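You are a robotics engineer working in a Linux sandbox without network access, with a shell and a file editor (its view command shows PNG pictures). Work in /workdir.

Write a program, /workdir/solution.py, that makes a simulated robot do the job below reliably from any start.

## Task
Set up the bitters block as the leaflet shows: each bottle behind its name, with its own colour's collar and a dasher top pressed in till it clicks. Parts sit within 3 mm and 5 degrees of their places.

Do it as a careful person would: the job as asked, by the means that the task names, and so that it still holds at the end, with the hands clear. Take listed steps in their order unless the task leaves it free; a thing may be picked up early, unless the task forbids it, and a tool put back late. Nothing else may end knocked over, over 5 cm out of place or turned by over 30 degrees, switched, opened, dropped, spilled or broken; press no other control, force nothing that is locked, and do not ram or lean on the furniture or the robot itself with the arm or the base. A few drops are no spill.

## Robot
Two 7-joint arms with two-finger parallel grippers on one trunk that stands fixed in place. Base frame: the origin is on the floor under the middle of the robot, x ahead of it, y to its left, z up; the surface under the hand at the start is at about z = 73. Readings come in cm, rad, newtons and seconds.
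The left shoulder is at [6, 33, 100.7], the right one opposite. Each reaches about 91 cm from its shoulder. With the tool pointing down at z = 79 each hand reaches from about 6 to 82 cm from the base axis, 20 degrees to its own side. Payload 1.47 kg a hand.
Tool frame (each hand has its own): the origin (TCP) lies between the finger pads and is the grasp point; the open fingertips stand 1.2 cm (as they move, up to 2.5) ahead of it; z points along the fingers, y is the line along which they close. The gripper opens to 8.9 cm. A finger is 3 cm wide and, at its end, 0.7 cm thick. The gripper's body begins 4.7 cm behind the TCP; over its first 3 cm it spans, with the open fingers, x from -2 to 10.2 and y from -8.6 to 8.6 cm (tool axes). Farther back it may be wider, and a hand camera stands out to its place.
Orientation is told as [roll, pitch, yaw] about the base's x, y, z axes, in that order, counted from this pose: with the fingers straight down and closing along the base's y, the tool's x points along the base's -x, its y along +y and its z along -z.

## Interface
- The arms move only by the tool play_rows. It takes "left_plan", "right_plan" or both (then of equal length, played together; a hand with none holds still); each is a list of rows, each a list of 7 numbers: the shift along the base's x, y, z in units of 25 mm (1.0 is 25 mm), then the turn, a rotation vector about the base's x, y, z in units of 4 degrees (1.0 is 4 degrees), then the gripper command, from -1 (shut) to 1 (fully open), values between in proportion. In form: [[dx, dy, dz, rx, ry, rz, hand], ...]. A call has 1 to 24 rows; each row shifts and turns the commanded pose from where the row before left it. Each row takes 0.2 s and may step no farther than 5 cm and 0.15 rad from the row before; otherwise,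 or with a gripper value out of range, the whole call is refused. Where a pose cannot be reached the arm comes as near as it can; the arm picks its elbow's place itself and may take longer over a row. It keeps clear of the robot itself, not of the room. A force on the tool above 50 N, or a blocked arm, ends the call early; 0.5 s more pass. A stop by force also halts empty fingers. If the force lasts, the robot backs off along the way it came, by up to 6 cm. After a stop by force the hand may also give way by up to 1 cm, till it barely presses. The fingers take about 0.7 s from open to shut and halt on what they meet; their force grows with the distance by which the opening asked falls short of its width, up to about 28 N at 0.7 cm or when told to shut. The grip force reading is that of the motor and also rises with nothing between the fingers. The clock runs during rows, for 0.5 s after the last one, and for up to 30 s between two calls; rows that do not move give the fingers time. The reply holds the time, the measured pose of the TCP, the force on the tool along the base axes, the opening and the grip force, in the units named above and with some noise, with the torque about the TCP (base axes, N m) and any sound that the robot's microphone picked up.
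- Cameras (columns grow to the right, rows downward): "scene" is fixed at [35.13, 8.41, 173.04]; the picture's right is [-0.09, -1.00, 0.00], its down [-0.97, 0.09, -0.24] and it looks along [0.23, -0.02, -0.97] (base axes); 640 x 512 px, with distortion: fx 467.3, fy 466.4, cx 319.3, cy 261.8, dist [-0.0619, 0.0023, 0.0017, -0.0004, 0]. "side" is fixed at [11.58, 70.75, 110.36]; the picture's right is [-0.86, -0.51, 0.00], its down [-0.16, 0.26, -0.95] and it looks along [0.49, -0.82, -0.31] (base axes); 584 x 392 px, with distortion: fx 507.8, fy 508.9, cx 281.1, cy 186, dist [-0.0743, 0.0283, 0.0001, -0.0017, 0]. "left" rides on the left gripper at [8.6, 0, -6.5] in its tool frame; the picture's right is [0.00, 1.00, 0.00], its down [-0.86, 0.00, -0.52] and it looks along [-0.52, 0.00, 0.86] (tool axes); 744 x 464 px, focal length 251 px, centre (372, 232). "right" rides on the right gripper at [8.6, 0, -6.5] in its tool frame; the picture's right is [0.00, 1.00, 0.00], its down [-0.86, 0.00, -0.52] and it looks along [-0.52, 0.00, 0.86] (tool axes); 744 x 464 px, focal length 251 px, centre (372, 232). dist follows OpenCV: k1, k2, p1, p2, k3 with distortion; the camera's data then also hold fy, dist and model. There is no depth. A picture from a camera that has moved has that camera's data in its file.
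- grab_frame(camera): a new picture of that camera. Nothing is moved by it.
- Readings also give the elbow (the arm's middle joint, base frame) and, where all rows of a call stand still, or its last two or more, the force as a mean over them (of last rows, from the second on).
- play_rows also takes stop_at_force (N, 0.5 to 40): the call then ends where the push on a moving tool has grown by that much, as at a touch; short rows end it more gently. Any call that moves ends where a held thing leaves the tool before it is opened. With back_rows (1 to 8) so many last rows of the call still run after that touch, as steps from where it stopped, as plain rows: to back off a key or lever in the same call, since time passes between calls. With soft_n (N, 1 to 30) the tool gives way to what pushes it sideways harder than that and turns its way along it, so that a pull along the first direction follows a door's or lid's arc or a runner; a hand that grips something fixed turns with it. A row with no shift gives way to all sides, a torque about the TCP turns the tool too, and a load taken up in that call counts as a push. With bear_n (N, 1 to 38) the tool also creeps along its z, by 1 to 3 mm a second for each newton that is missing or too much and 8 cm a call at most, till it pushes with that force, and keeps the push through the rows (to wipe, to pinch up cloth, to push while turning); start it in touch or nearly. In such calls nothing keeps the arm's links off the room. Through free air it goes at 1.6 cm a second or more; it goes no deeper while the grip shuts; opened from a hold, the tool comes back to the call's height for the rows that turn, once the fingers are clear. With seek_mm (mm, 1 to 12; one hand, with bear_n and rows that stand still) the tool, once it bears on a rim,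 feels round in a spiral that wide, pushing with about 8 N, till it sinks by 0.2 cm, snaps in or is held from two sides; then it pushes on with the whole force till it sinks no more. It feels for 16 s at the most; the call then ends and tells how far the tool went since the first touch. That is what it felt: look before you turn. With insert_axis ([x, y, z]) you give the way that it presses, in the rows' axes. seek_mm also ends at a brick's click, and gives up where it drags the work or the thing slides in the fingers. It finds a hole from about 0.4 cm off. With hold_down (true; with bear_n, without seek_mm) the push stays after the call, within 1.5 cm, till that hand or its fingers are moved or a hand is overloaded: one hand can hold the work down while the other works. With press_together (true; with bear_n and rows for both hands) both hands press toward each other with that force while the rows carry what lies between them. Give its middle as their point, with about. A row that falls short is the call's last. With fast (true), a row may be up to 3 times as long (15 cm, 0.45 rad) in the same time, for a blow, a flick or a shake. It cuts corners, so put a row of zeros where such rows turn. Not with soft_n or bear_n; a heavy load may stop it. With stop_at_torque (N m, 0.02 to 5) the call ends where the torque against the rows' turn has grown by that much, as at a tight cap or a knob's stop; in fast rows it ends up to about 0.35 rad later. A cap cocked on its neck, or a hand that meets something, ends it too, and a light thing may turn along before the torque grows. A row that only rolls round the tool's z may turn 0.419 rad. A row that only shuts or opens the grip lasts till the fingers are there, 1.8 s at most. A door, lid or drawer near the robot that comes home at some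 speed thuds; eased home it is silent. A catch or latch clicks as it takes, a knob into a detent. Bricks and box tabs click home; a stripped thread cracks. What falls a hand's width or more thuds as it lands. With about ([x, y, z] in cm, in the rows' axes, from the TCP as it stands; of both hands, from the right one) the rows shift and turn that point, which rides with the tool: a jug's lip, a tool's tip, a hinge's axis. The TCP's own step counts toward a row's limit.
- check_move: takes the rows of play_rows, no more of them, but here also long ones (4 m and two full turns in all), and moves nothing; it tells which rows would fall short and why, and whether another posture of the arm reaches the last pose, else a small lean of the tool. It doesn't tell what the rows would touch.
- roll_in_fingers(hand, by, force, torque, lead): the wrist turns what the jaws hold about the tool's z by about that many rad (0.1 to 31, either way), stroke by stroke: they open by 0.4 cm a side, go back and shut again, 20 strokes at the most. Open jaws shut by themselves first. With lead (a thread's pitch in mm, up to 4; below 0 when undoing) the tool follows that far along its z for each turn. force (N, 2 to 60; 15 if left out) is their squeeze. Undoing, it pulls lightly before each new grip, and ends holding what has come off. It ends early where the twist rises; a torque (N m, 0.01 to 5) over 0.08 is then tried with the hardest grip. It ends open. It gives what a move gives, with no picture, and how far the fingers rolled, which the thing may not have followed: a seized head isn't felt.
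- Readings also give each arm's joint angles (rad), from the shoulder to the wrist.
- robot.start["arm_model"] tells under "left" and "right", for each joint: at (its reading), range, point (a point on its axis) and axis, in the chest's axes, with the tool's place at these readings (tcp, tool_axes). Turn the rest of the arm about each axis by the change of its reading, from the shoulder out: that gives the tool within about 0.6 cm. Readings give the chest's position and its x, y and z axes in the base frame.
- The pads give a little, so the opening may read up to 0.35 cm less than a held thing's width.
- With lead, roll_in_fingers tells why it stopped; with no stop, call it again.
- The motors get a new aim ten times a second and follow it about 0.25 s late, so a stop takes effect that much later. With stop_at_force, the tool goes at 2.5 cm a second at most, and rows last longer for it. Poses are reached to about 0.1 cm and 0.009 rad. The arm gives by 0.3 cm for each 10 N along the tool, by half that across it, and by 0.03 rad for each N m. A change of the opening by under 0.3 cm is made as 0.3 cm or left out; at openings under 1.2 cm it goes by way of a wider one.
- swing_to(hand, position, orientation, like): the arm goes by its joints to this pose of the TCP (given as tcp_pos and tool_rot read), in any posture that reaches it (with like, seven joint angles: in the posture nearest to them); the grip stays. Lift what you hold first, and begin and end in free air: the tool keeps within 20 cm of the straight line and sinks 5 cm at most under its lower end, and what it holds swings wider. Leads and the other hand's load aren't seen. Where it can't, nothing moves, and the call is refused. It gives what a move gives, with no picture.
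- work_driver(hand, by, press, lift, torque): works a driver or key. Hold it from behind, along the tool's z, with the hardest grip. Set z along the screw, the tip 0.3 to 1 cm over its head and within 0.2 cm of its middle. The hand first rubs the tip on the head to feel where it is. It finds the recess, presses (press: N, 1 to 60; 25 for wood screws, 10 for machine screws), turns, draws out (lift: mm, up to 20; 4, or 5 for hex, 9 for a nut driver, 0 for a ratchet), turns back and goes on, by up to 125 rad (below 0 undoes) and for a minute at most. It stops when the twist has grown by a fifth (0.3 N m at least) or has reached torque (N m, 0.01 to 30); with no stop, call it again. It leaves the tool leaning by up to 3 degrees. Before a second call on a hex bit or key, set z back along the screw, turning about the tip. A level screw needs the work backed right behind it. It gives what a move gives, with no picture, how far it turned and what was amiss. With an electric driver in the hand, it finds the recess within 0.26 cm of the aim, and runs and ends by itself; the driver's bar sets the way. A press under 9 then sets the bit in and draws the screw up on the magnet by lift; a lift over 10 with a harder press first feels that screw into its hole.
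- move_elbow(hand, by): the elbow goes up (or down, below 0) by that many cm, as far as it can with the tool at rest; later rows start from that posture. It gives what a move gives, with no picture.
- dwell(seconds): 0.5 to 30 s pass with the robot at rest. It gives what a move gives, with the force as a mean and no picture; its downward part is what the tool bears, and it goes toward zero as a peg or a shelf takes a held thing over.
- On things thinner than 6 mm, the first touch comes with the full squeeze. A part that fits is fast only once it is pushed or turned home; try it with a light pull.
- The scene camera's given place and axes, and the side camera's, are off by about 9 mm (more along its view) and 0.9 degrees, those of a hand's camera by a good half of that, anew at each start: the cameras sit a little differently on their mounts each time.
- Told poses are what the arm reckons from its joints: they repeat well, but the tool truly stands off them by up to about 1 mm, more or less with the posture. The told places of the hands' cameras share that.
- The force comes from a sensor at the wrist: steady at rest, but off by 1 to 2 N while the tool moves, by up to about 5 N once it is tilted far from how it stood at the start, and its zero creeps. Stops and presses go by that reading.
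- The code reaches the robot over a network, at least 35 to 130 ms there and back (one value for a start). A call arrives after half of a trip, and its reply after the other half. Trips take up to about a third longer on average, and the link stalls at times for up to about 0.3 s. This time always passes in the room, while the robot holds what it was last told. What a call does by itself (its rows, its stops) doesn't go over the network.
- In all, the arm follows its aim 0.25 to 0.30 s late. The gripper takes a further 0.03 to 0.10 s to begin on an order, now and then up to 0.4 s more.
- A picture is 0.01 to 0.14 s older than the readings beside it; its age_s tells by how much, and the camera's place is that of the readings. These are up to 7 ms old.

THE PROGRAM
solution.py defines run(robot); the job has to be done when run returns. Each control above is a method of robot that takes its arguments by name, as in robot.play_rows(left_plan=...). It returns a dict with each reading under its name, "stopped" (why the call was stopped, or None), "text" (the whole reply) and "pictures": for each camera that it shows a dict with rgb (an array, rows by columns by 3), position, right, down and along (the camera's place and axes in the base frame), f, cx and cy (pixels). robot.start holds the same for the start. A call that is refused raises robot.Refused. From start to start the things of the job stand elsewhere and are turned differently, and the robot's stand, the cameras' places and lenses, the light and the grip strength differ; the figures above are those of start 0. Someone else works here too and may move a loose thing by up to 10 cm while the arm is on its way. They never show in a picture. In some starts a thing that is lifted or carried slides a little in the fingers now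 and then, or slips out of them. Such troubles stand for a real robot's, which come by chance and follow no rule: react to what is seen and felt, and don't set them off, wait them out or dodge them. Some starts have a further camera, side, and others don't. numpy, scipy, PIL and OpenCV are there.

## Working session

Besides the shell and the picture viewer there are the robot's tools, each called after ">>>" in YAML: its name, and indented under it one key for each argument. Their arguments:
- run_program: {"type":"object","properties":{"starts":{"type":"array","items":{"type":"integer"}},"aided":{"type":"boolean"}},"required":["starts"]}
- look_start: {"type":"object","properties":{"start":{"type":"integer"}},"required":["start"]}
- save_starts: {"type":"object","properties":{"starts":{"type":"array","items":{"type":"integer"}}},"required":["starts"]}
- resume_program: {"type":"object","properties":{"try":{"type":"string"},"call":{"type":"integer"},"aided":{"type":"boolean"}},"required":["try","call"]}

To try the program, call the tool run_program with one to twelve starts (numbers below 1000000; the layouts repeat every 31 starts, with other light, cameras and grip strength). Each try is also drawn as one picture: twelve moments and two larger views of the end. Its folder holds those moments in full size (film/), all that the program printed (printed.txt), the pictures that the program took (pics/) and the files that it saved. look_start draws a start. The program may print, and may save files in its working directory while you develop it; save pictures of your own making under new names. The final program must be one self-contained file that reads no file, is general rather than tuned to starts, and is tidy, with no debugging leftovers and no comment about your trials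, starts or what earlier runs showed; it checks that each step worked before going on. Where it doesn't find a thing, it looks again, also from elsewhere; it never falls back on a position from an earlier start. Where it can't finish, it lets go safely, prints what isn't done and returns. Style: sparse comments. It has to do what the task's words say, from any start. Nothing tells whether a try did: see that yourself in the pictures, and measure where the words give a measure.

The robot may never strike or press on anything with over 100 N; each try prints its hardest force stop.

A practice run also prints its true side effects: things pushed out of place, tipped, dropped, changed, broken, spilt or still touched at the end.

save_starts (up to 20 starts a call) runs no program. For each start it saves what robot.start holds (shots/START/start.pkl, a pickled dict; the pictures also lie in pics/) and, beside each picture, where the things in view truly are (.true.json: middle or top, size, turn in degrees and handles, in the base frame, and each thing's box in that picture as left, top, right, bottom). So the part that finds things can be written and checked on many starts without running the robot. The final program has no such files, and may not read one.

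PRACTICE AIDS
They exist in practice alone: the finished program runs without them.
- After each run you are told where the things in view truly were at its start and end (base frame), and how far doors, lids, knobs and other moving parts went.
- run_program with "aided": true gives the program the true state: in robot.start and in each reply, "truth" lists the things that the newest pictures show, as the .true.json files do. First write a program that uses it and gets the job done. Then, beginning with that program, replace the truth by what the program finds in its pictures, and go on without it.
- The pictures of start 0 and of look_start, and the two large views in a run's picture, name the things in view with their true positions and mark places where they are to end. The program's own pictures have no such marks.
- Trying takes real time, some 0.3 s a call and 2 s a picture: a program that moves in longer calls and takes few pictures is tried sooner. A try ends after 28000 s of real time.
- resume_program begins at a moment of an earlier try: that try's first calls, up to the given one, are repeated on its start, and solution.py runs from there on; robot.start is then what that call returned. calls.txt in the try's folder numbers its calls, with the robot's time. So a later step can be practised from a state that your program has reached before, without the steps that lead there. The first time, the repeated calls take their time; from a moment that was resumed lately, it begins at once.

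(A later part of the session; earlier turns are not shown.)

View /workdir/tmp/v.png

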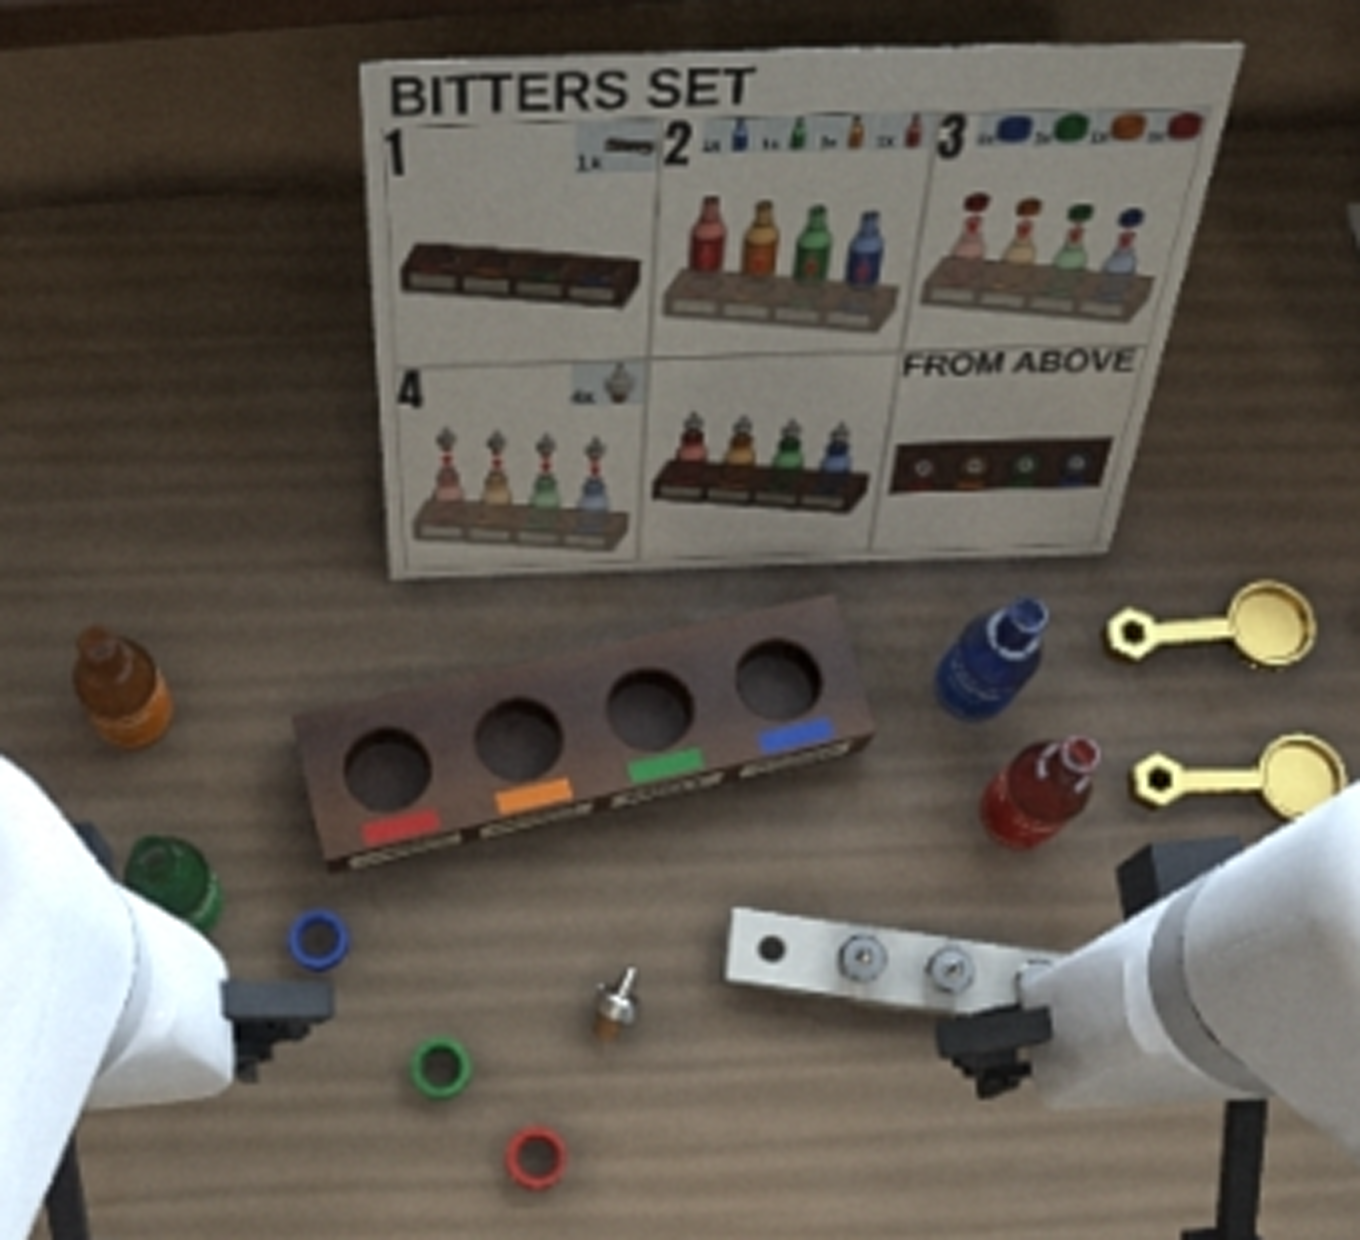

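View /workdir/tmp/v2.png

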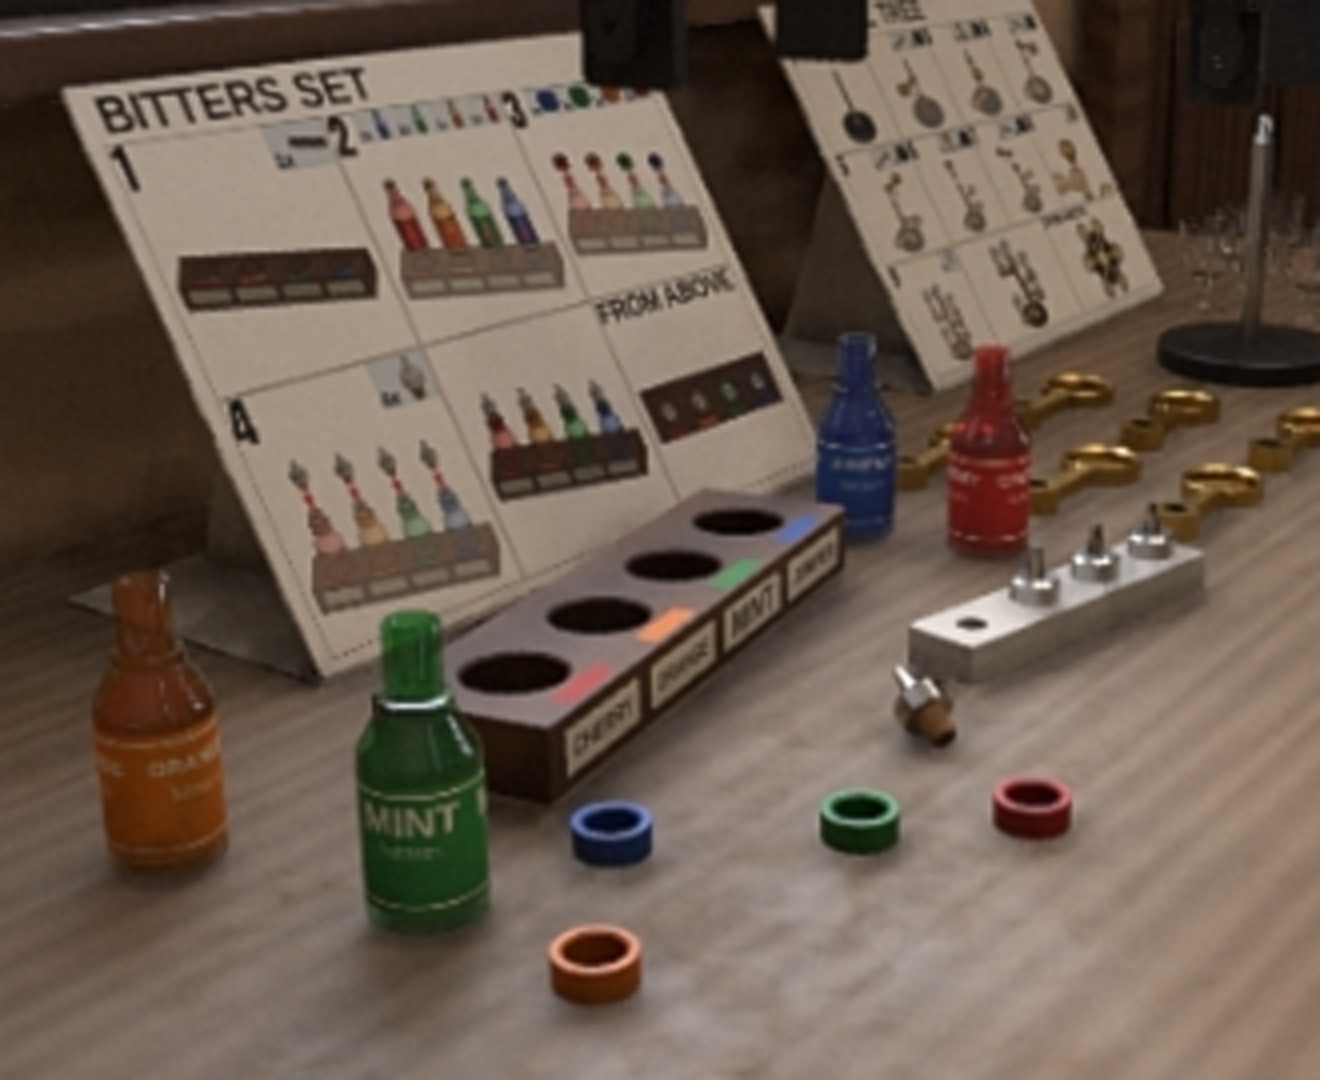

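View /workdir/tmp/v3.png

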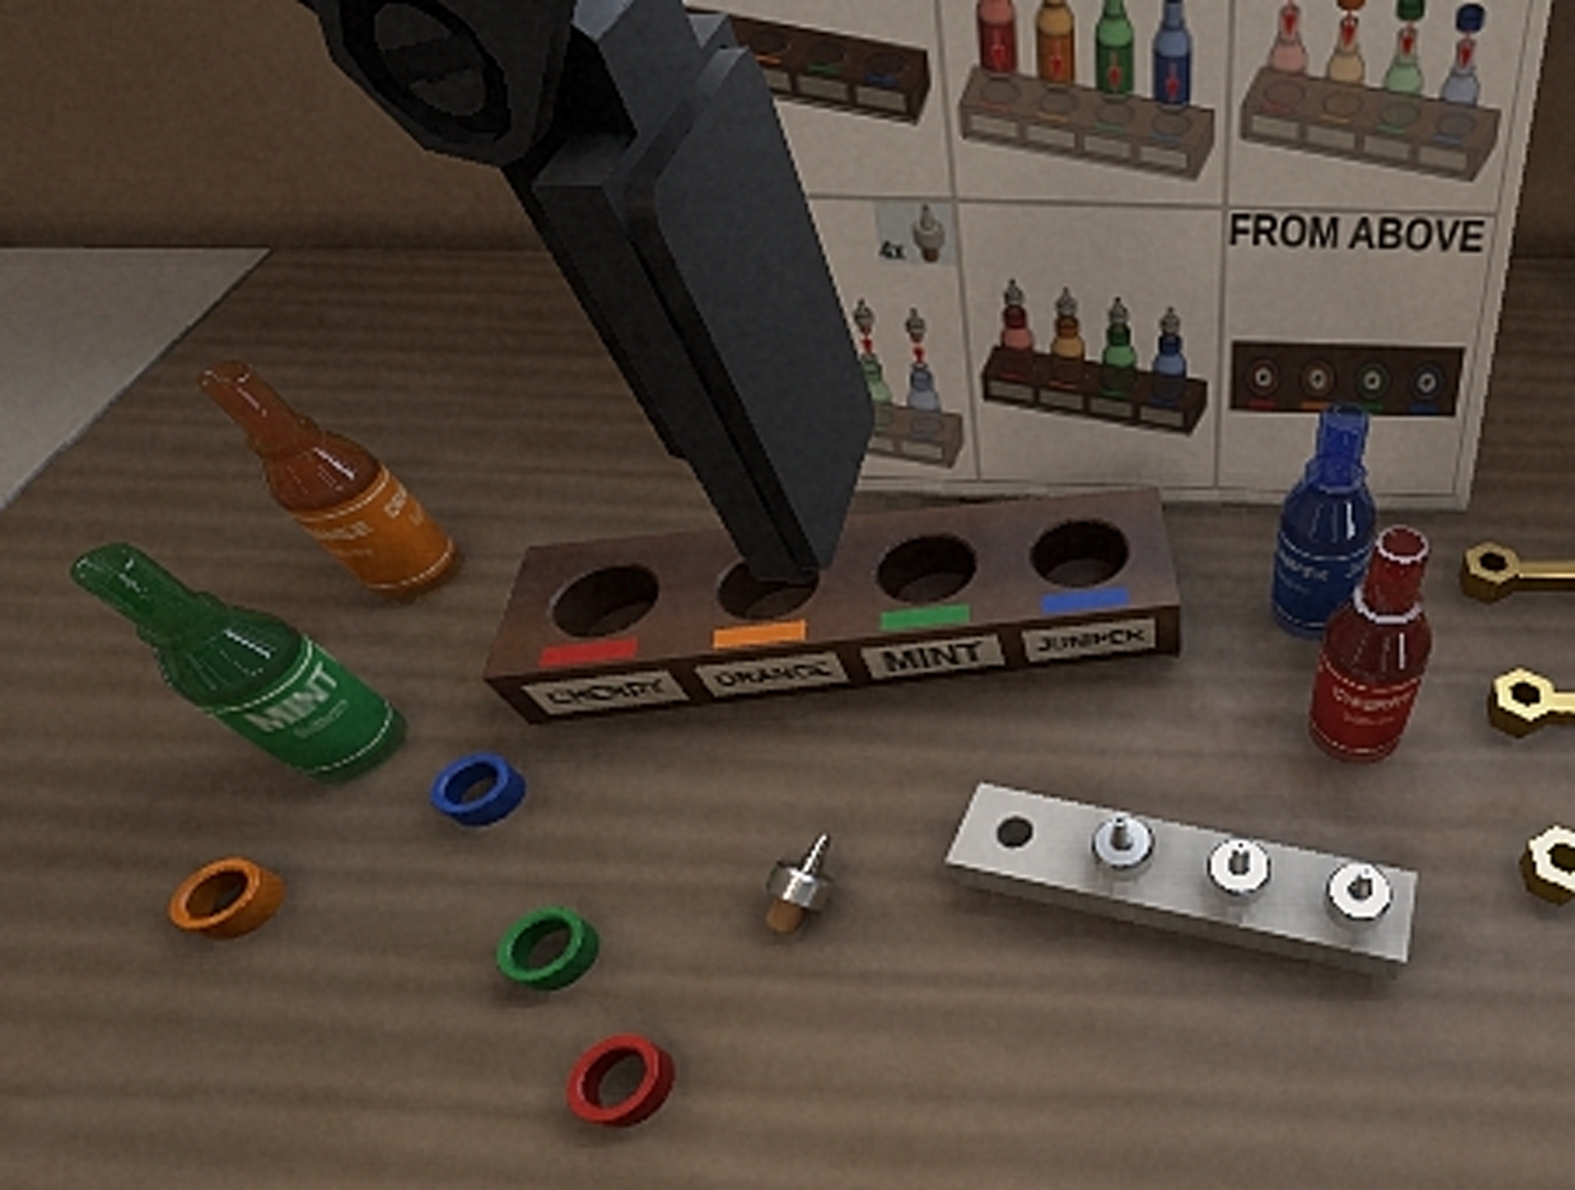

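```bash
cd /workdir; cat > tmp/a.py <<'E'
import pickle, numpy as np, cv2, json, glob
def truth(i):
    T={}
    for f in glob.glob(f'shots/{i}/pics/*.true.json'):
        for t in json.load(open(f))['things']:
            T[(t['name'],tuple(t['centre']))]=t
    return list(T.values())
ims=[]
for i in range(40):
    s=pickle.load(open(f'shots/{i}/start.pkl','rb'))
    print('==',i,list(s['pictures']),s['left_tcp_pos'],s['right_tcp_pos'],s['chest position'],np.round(s['pictures']['scene']['position']),s['pictures']['scene']['rgb'].shape,s['pictures']['left']['f'])
    o=[]
    for t in sorted(truth(i),key=lambda t:t['name']):
        n=t['name'].replace(' dasher bottle','B').replace(' collar','C').replace('dasher ','')
        o.append(f"{n}{t['centre']}"+(f"y{t['yaw']:.0f}" if 'block' in n or 'rack' in n or t['tilt'] else '')+(f"T{t['tilt']}" if t['tilt'] else ''))
    if i<31 and i<12: print('  '.join(o).replace(', ',','))
    im=s['pictures']['scene']['rgb'][:,:,::-1].copy()
    im=cv2.resize(im,(640,512))
    cv2.putText(im,str(i),(10,30),0,1,(0,255,255),2)
    ims.append(im[:430])
for k in range(4):
    L=ims[k*9:k*9+9]
    cv2.imwrite(f'tmp/m{k}.png',np.vstack([np.hstack(L[j*3:j*3+3]) for j in range(3)]))
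E
python3 tmp/a.py
```

```text
== 0 ['scene', 'right', 'left', 'side'] [45.09, 20.25, 105.01] [42.5, -18.25, 101.24] [-0.01, 0.0, 100.69] [ 35.   8. 173.] (512, 640, 3) 250.9
bitters block[65.4,-1.2,75.0]y-81  blueC[55.2,14.2,73.6]  blueB[67.1,-24.1,78.7]  drying rack[50.8,-17.3,74.0]y-103  top[50.3,-1.7,74.4]y152T65  top[51.3,-15.0,75.7]  top[50.2,-19.7,75.7]  top[49.1,-24.3,75.7]  greenC[47.6,8.2,73.6]  greenB[58.0,21.6,78.7]  orangeC[49.7,22.3,73.6]  orangeB[69.4,23.9,78.7]  redC[42.4,3.4,73.6]  redB[59.4,-25.6,78.7]  tree arm[51.7,-38.4,73.8]  tree arm[60.1,-38.3,73.8]
== 1 ['scene', 'right', 'left', 'side'] [43.75, 15.08, 103.29] [43.27, -16.26, 106.19] [-0.02, -0.01, 100.71] [ 37.  -9. 170.] (512, 640, 3) 250.9
bitters block[70.3,-1.2,75.0]y-95  blueC[55.4,15.3,73.6]  blueB[79.5,-24.9,78.7]  drying rack[59.2,-13.9,74.0]y-78  top[57.7,-6.8,75.7]  top[58.7,-11.5,75.7]  top[59.7,-16.2,75.7]  top[60.7,-20.9,75.7]  greenC[56.8,2.4,73.6]  greenB[68.3,21.9,78.7]  orangeC[49.3,14.2,73.6]  orangeB[77.6,24.1,78.7]  redC[56.6,9.1,73.6]  redB[70.7,-21.2,78.7]  tree arm[61.7,-38.3,73.8]
== 2 ['scene', 'right', 'left', 'side'] [48.45, 22.52, 99.89] [40.98, -21.5, 106.8] [0.0, -0.01, 100.69] [ 62.   1. 212.] (512, 640, 3) 250.9
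bitters block[66.6,-1.2,75.0]y-95  blueC[49.7,17.6,73.6]  blueB[80.2,-27.3,78.7]  drying rack[49.1,-8.8,74.0]y-84  top[48.3,-1.7,75.7]  top[48.8,-6.4,75.7]  top[49.4,-11.2,75.7]  top[49.9,-16.0,75.7]  greenC[57.5,4.3,73.6]  greenB[63.8,21.8,78.7]  orangeC[50.0,12.1,73.6]  orangeB[71.9,21.4,78.7]  redC[48.1,4.9,73.6]  redB[64.0,-25.3,78.7]  tree arm[56.7,-38.3,73.8]  tree arm[65.1,-38.3,73.8]
== 3 ['scene', 'right', 'left', 'side'] [46.52, 26.27, 102.64] [38.05, -9.37, 108.84] [-0.01, -0.0, 100.7] [ 28.   8. 174.] (512, 640, 3) 250.9
bitters block[63.9,2.7,75.0]y-106  blueC[54.3,28.4,73.6]  blueB[66.5,-21.0,78.7]  drying rack[41.4,4.1,74.0]y-90  top[41.4,11.3,75.7]  top[41.4,6.5,75.7]  top[41.4,1.7,75.7]  top[41.4,-3.1,75.7]  greenC[48.7,14.5,73.6]  greenB[60.7,31.4,78.7]  orangeC[47.5,27.8,73.6]  orangeB[68.6,29.2,78.7]  redC[56.3,22.7,73.6]  redB[59.0,-23.0,78.7]  tree arm[51.7,-33.4,73.8]
== 4 ['scene', 'right', 'left', 'side'] [49.62, 34.22, 99.0] [43.47, -15.86, 99.39] [0.01, -0.01, 100.7] [ 28.   9. 164.] (512, 640, 3) 250.9
bitters block[71.7,9.3,75.0]y-86  blueC[49.7,24.5,73.6]  blueB[61.7,-5.1,78.7]  drying rack[51.0,-4.8,74.0]y-115  top[54.1,1.7,75.7]  top[52.0,-2.7,75.7]  top[50.0,-7.0,75.7]  top[47.9,-11.3,75.7]  greenC[61.3,2.7,73.6]  greenB[63.8,36.6,78.7]  orangeC[53.3,36.0,73.6]  orangeB[71.3,31.2,78.7]  redC[61.2,29.2,73.6]  redB[63.3,-12.3,78.7]  tree arm[56.7,-28.3,73.8]  tree arm[65.1,-28.3,73.8]
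== 5 ['scene', 'right', 'left', 'side'] [43.9, 22.3, 101.11] [37.97, -9.57, 106.24] [0.0, 0.01, 100.7] [ 36.  -2. 173.] (512, 640, 3) 250.9
bitters block[63.6,3.8,75.0]y-87  blueC[42.4,13.5,73.6]  blueB[69.1,-18.1,78.7]  drying rack[47.9,-6.9,74.0]y-78  top[46.4,0.2,75.7]  top[47.4,-4.5,75.7]  top[48.4,-9.2,75.7]  top[49.4,-13.9,75.7]  greenC[49.8,8.2,73.6]  greenB[58.7,25.4,78.7]  orangeC[47.5,14.3,73.6]  orangeB[68.9,30.2,78.7]  redC[53.8,13.9,73.6]  redB[59.3,-21.5,78.7]  tree arm[51.7,-33.4,73.8]
== 6 ['scene', 'right', 'left', 'side'] [48.47, 22.37, 99.53] [37.21, -12.11, 108.24] [-0.0, 0.01, 100.71] [ 17.  20. 207.] (512, 640, 3) 250.9
bitters block[64.7,4.2,75.0]y-82  blueC[39.0,10.0,73.6]  blueB[67.5,-17.7,78.7]  drying rack[43.5,-5.8,74.0]y-76  top[41.8,1.2,75.7]  top[42.9,-3.5,75.7]  top[44.1,-8.2,75.7]  top[45.3,-12.8,75.7]  greenC[52.9,12.3,73.6]  greenB[65.6,29.0,78.7]  orangeC[39.1,17.4,73.6]  orangeB[74.0,25.0,78.7]  redC[45.4,12.7,73.6]  redB[59.1,-17.2,78.7]  tree arm[51.7,-33.4,73.8]
== 7 ['scene', 'right', 'left', 'side'] [37.71, 10.54, 108.62] [42.71, -27.22, 108.95] [-0.0, 0.01, 100.7] [ 31.  -5. 171.] (512, 640, 3) 250.9
bitters block[64.3,-5.2,75.0]y-66  blueC[45.3,9.6,73.6]  blueB[72.2,-29.9,78.7]  drying rack[49.6,-19.4,74.0]y-91  top[49.7,-12.2,75.7]  top[49.6,-17.0,75.7]  top[49.5,-21.8,75.7]  top[49.5,-26.6,75.7]  greenC[50.7,4.7,73.6]  greenB[61.5,20.5,78.7]  orangeC[38.2,5.7,73.6]  orangeB[69.6,20.5,78.7]  redC[44.0,-4.6,73.6]  redB[57.3,-27.2,78.7]  tree arm[51.7,-43.4,73.8]  tree arm[60.1,-43.3,73.8]
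== 8 ['scene', 'right', 'left', 'side'] [42.42, 18.68, 100.96] [42.77, -17.62, 101.13] [0.0, -0.0, 100.71] [ 43. -28. 169.] (512, 640, 3) 250.9
bitters block[71.5,-5.7,75.0]y-69  blueC[48.9,10.3,73.6]  blueB[75.8,-30.6,78.7]  drying rack[48.9,-16.2,74.0]y-116  top[52.1,-9.7,75.7]  top[50.0,-14.0,75.7]  top[47.9,-18.3,75.7]  top[45.7,-22.6,75.7]  greenC[51.6,-0.8,73.6]  greenB[62.9,15.3,78.7]  orangeC[54.5,18.4,73.6]  orangeB[74.8,20.2,78.7]  redC[50.6,4.7,73.6]  redB[63.8,-30.6,78.7]  tree arm[56.7,-43.3,73.8]  tree arm[65.1,-43.3,73.8]
== 9 ['scene', 'right', 'left', 'side'] [43.28, 16.37, 106.83] [41.89, -19.66, 104.34] [0.0, -0.0, 100.71] [ 35.  -6. 174.] (512, 640, 3) 250.9
bitters block[66.2,-1.9,75.0]y-96  blueC[47.6,15.9,73.6]  blueB[68.4,-27.2,78.7]  drying rack[41.3,0.4,74.0]y-75  top[39.5,7.4,75.7]  top[40.7,2.7,75.7]  top[41.9,-1.9,75.7]  top[43.1,-6.6,75.7]  greenC[56.9,-8.2,73.6]  greenB[64.2,20.3,78.7]  orangeC[40.8,19.8,73.6]  orangeB[72.7,22.4,78.7]  redC[56.5,10.1,73.6]  redB[50.8,-18.1,78.7]  tree arm[51.7,-38.4,73.8]  tree arm[60.1,-38.3,73.8]
== 10 ['scene', 'right', 'left', 'side'] [41.15, 21.14, 108.95] [42.65, -18.01, 102.02] [-0.0, -0.01, 100.69] [ 40.  28. 167.] (512, 640, 3) 250.9
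bitters block[72.7,-1.3,75.0]y-86  blueC[47.2,8.0,73.6]  blueB[72.0,-26.4,78.7]  drying rack[52.1,-13.1,74.0]y-99  top[53.2,-6.0,75.7]  top[52.4,-10.8,75.7]  top[51.7,-15.5,75.7]  top[51.0,-20.3,75.7]  greenC[53.2,7.0,73.6]  greenB[61.8,23.8,78.7]  orangeC[51.8,24.1,73.6]  orangeB[75.0,25.5,78.7]  redC[63.9,15.7,73.6]  redB[61.9,-14.7,78.7]  tree arm[56.7,-38.3,73.8]  tree arm[65.1,-38.3,73.8]
== 11 ['scene', 'right', 'left', 'side'] [43.83, 14.89, 103.85] [40.34, -22.72, 103.7] [-0.01, -0.0, 100.7] [ 24.  -4. 168.] (512, 640, 3) 250.9
bitters block[63.3,-3.2,75.0]y-90  blueC[57.0,16.3,73.6]  blueB[66.3,-27.8,78.7]  drying rack[48.3,-13.9,74.0]y-109  top[50.7,-7.1,75.7]  top[49.1,-11.7,75.7]  top[47.5,-16.2,75.7]  top[46.0,-20.7,75.7]  greenC[55.4,6.7,73.6]  greenB[63.6,23.3,78.7]  orangeC[49.1,24.2,73.6]  orangeB[73.0,21.0,78.7]  redC[46.0,8.8,73.6]  redB[58.9,-24.0,78.7]  tree arm[51.7,-38.4,73.8]  tree arm[60.1,-38.3,73.8]
== 12 ['scene', 'right', 'left', 'side'] [37.74, 26.86, 108.97] [45.25, -9.89, 103.77] [-0.01, 0.0, 100.69] [ 20.   1. 165.] (512, 640, 3) 250.9
== 13 ['scene', 'right', 'left', 'side'] [45.34, 9.23, 100.48] [38.46, -25.73, 107.99] [0.01, 0.01, 100.71] [ 40. -31. 172.] (512, 640, 3) 250.9
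== 14 ['scene', 'right', 'left', 'side'] [37.83, 26.76, 108.99] [38.64, -6.64, 107.13] [0.01, -0.0, 100.69] [ 38.  12. 172.] (512, 640, 3) 250.9
== 15 ['scene', 'right', 'left', 'side'] [42.53, 18.24, 100.03] [41.76, -19.91, 104.91] [0.0, 0.01, 100.7] [ 22.   1. 168.] (512, 640, 3) 250.9
== 16 ['scene', 'right', 'left', 'side'] [44.56, 12.44, 103.98] [47.93, -27.71, 101.82] [0.02, -0.0, 100.72] [ 31. -10. 167.] (512, 640, 3) 250.9
== 17 ['scene', 'right', 'left', 'side'] [38.28, 8.24, 107.36] [38.4, -25.67, 108.07] [0.01, -0.0, 100.71] [ 19. -17. 166.] (512, 640, 3) 250.9
== 18 ['scene', 'right', 'left', 'side'] [42.57, 18.21, 107.41] [48.69, -12.24, 98.48] [-0.0, 0.01, 100.69] [ 84.  13. 165.] (512, 640, 3) 250.9
== 19 ['scene', 'right', 'left', 'side'] [44.75, 11.92, 105.93] [40.0, -23.32, 108.98] [0.01, 0.02, 100.7] [ 73. -14. 168.] (512, 640, 3) 250.9
== 20 ['scene', 'right', 'left', 'side'] [44.72, 11.95, 99.22] [39.76, -23.61, 108.09] [-0.01, -0.01, 100.69] [ 49. -25. 170.] (512, 640, 3) 250.9
== 21 ['scene', 'right', 'left', 'side'] [36.24, 28.82, 108.46] [38.3, -8.17, 106.5] [-0.01, -0.01, 100.69] [  8. -10. 203.] (512, 640, 3) 250.9
== 22 ['scene', 'right', 'left', 'side'] [47.45, 21.98, 97.98] [41.15, -21.32, 105.74] [-0.01, 0.0, 100.7] [ 41.  -1. 170.] (512, 640, 3) 250.9
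== 23 ['scene', 'right', 'left', 'side'] [49.35, 20.36, 99.4] [42.68, -17.91, 101.02] [-0.0, -0.01, 100.7] [ 44. -12. 172.] (512, 640, 3) 250.9
== 24 ['scene', 'right', 'left', 'side'] [37.27, 12.01, 107.27] [56.64, -33.68, 102.16] [0.03, 0.01, 100.7] [ 39.  22. 163.] (512, 640, 3) 250.9
== 25 ['scene', 'right', 'left', 'side'] [39.36, 24.33, 107.0] [43.73, -15.13, 100.74] [-0.01, 0.0, 100.71] [ 44.  16. 170.] (512, 640, 3) 250.9
== 26 ['scene', 'right', 'left', 'side'] [36.94, 12.93, 107.25] [42.22, -18.92, 104.36] [0.02, 0.01, 100.7] [ 35.   0. 170.] (512, 640, 3) 250.9
== 27 ['scene', 'right', 'left', 'side'] [40.48, 22.44, 108.92] [38.39, -7.64, 108.34] [0.0, 0.0, 100.71] [ 32.  12. 168.] (512, 640, 3) 250.9
== 28 ['scene', 'right', 'left', 'side'] [42.75, 17.66, 104.7] [39.26, -24.45, 106.89] [-0.0, 0.01, 100.71] [ 20.  30. 201.] (512, 640, 3) 250.9
== 29 ['scene', 'right', 'left', 'side'] [45.1, 10.48, 103.6] [40.89, -21.73, 106.32] [0.0, -0.0, 100.69] [ 23.  16. 205.] (512, 640, 3) 250.9
== 30 ['scene', 'right', 'left', 'side'] [41.76, 27.6, 102.81] [49.43, -9.65, 102.39] [0.01, 0.0, 100.72] [ 22.  10. 172.] (512, 640, 3) 250.9
== 31 ['scene', 'right', 'left', 'side'] [36.41, 14.45, 107.97] [43.9, -14.67, 101.68] [-0.01, -0.0, 100.72] [ 60.   5. 174.] (512, 640, 3) 250.9
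== 32 ['scene', 'right', 'left', 'side'] [43.45, 15.99, 101.57] [42.46, -18.43, 100.43] [-0.01, 0.02, 100.7] [ 34.  -5. 169.] (512, 640, 3) 250.9
== 33 ['scene', 'right', 'left', 'side'] [45.78, 20.9, 108.56] [36.15, -15.09, 108.63] [-0.01, -0.02, 100.72] [ 32.  -8. 174.] (512, 640, 3) 250.9
== 34 ['scene', 'right', 'left', 'side'] [40.53, 22.23, 102.77] [45.3, -9.48, 104.19] [0.01, 0.02, 100.69] [ 16. -18. 205.] (512, 640, 3) 250.9
== 35 ['scene', 'right', 'left', 'side'] [41.39, 20.74, 108.45] [50.06, -17.28, 98.26] [0.0, -0.01, 100.71] [ 42.  -6. 166.] (512, 640, 3) 250.9
== 36 ['scene', 'right', 'left', 'side'] [39.49, 24.16, 104.93] [43.41, -16.1, 106.15] [-0.01, -0.01, 100.7] [ 21.  11. 169.] (512, 640, 3) 250.9
== 37 ['scene', 'right', 'left', 'side'] [41.57, 20.5, 108.35] [38.06, -9.16, 106.58] [-0.01, -0.01, 100.7] [ 30.  20. 174.] (512, 640, 3) 250.9
== 38 ['scene', 'right', 'left', 'side'] [43.5, 15.86, 98.96] [49.35, -26.81, 101.46] [-0.0, -0.01, 100.71] [ 37.   0. 172.] (512, 640, 3) 250.9
== 39 ['scene', 'right', 'left', 'side'] [43.66, 15.32, 105.98] [46.49, -24.22, 97.98] [-0.01, -0.0, 100.7] [ 36.  -4. 171.] (512, 640, 3) 250.9
```

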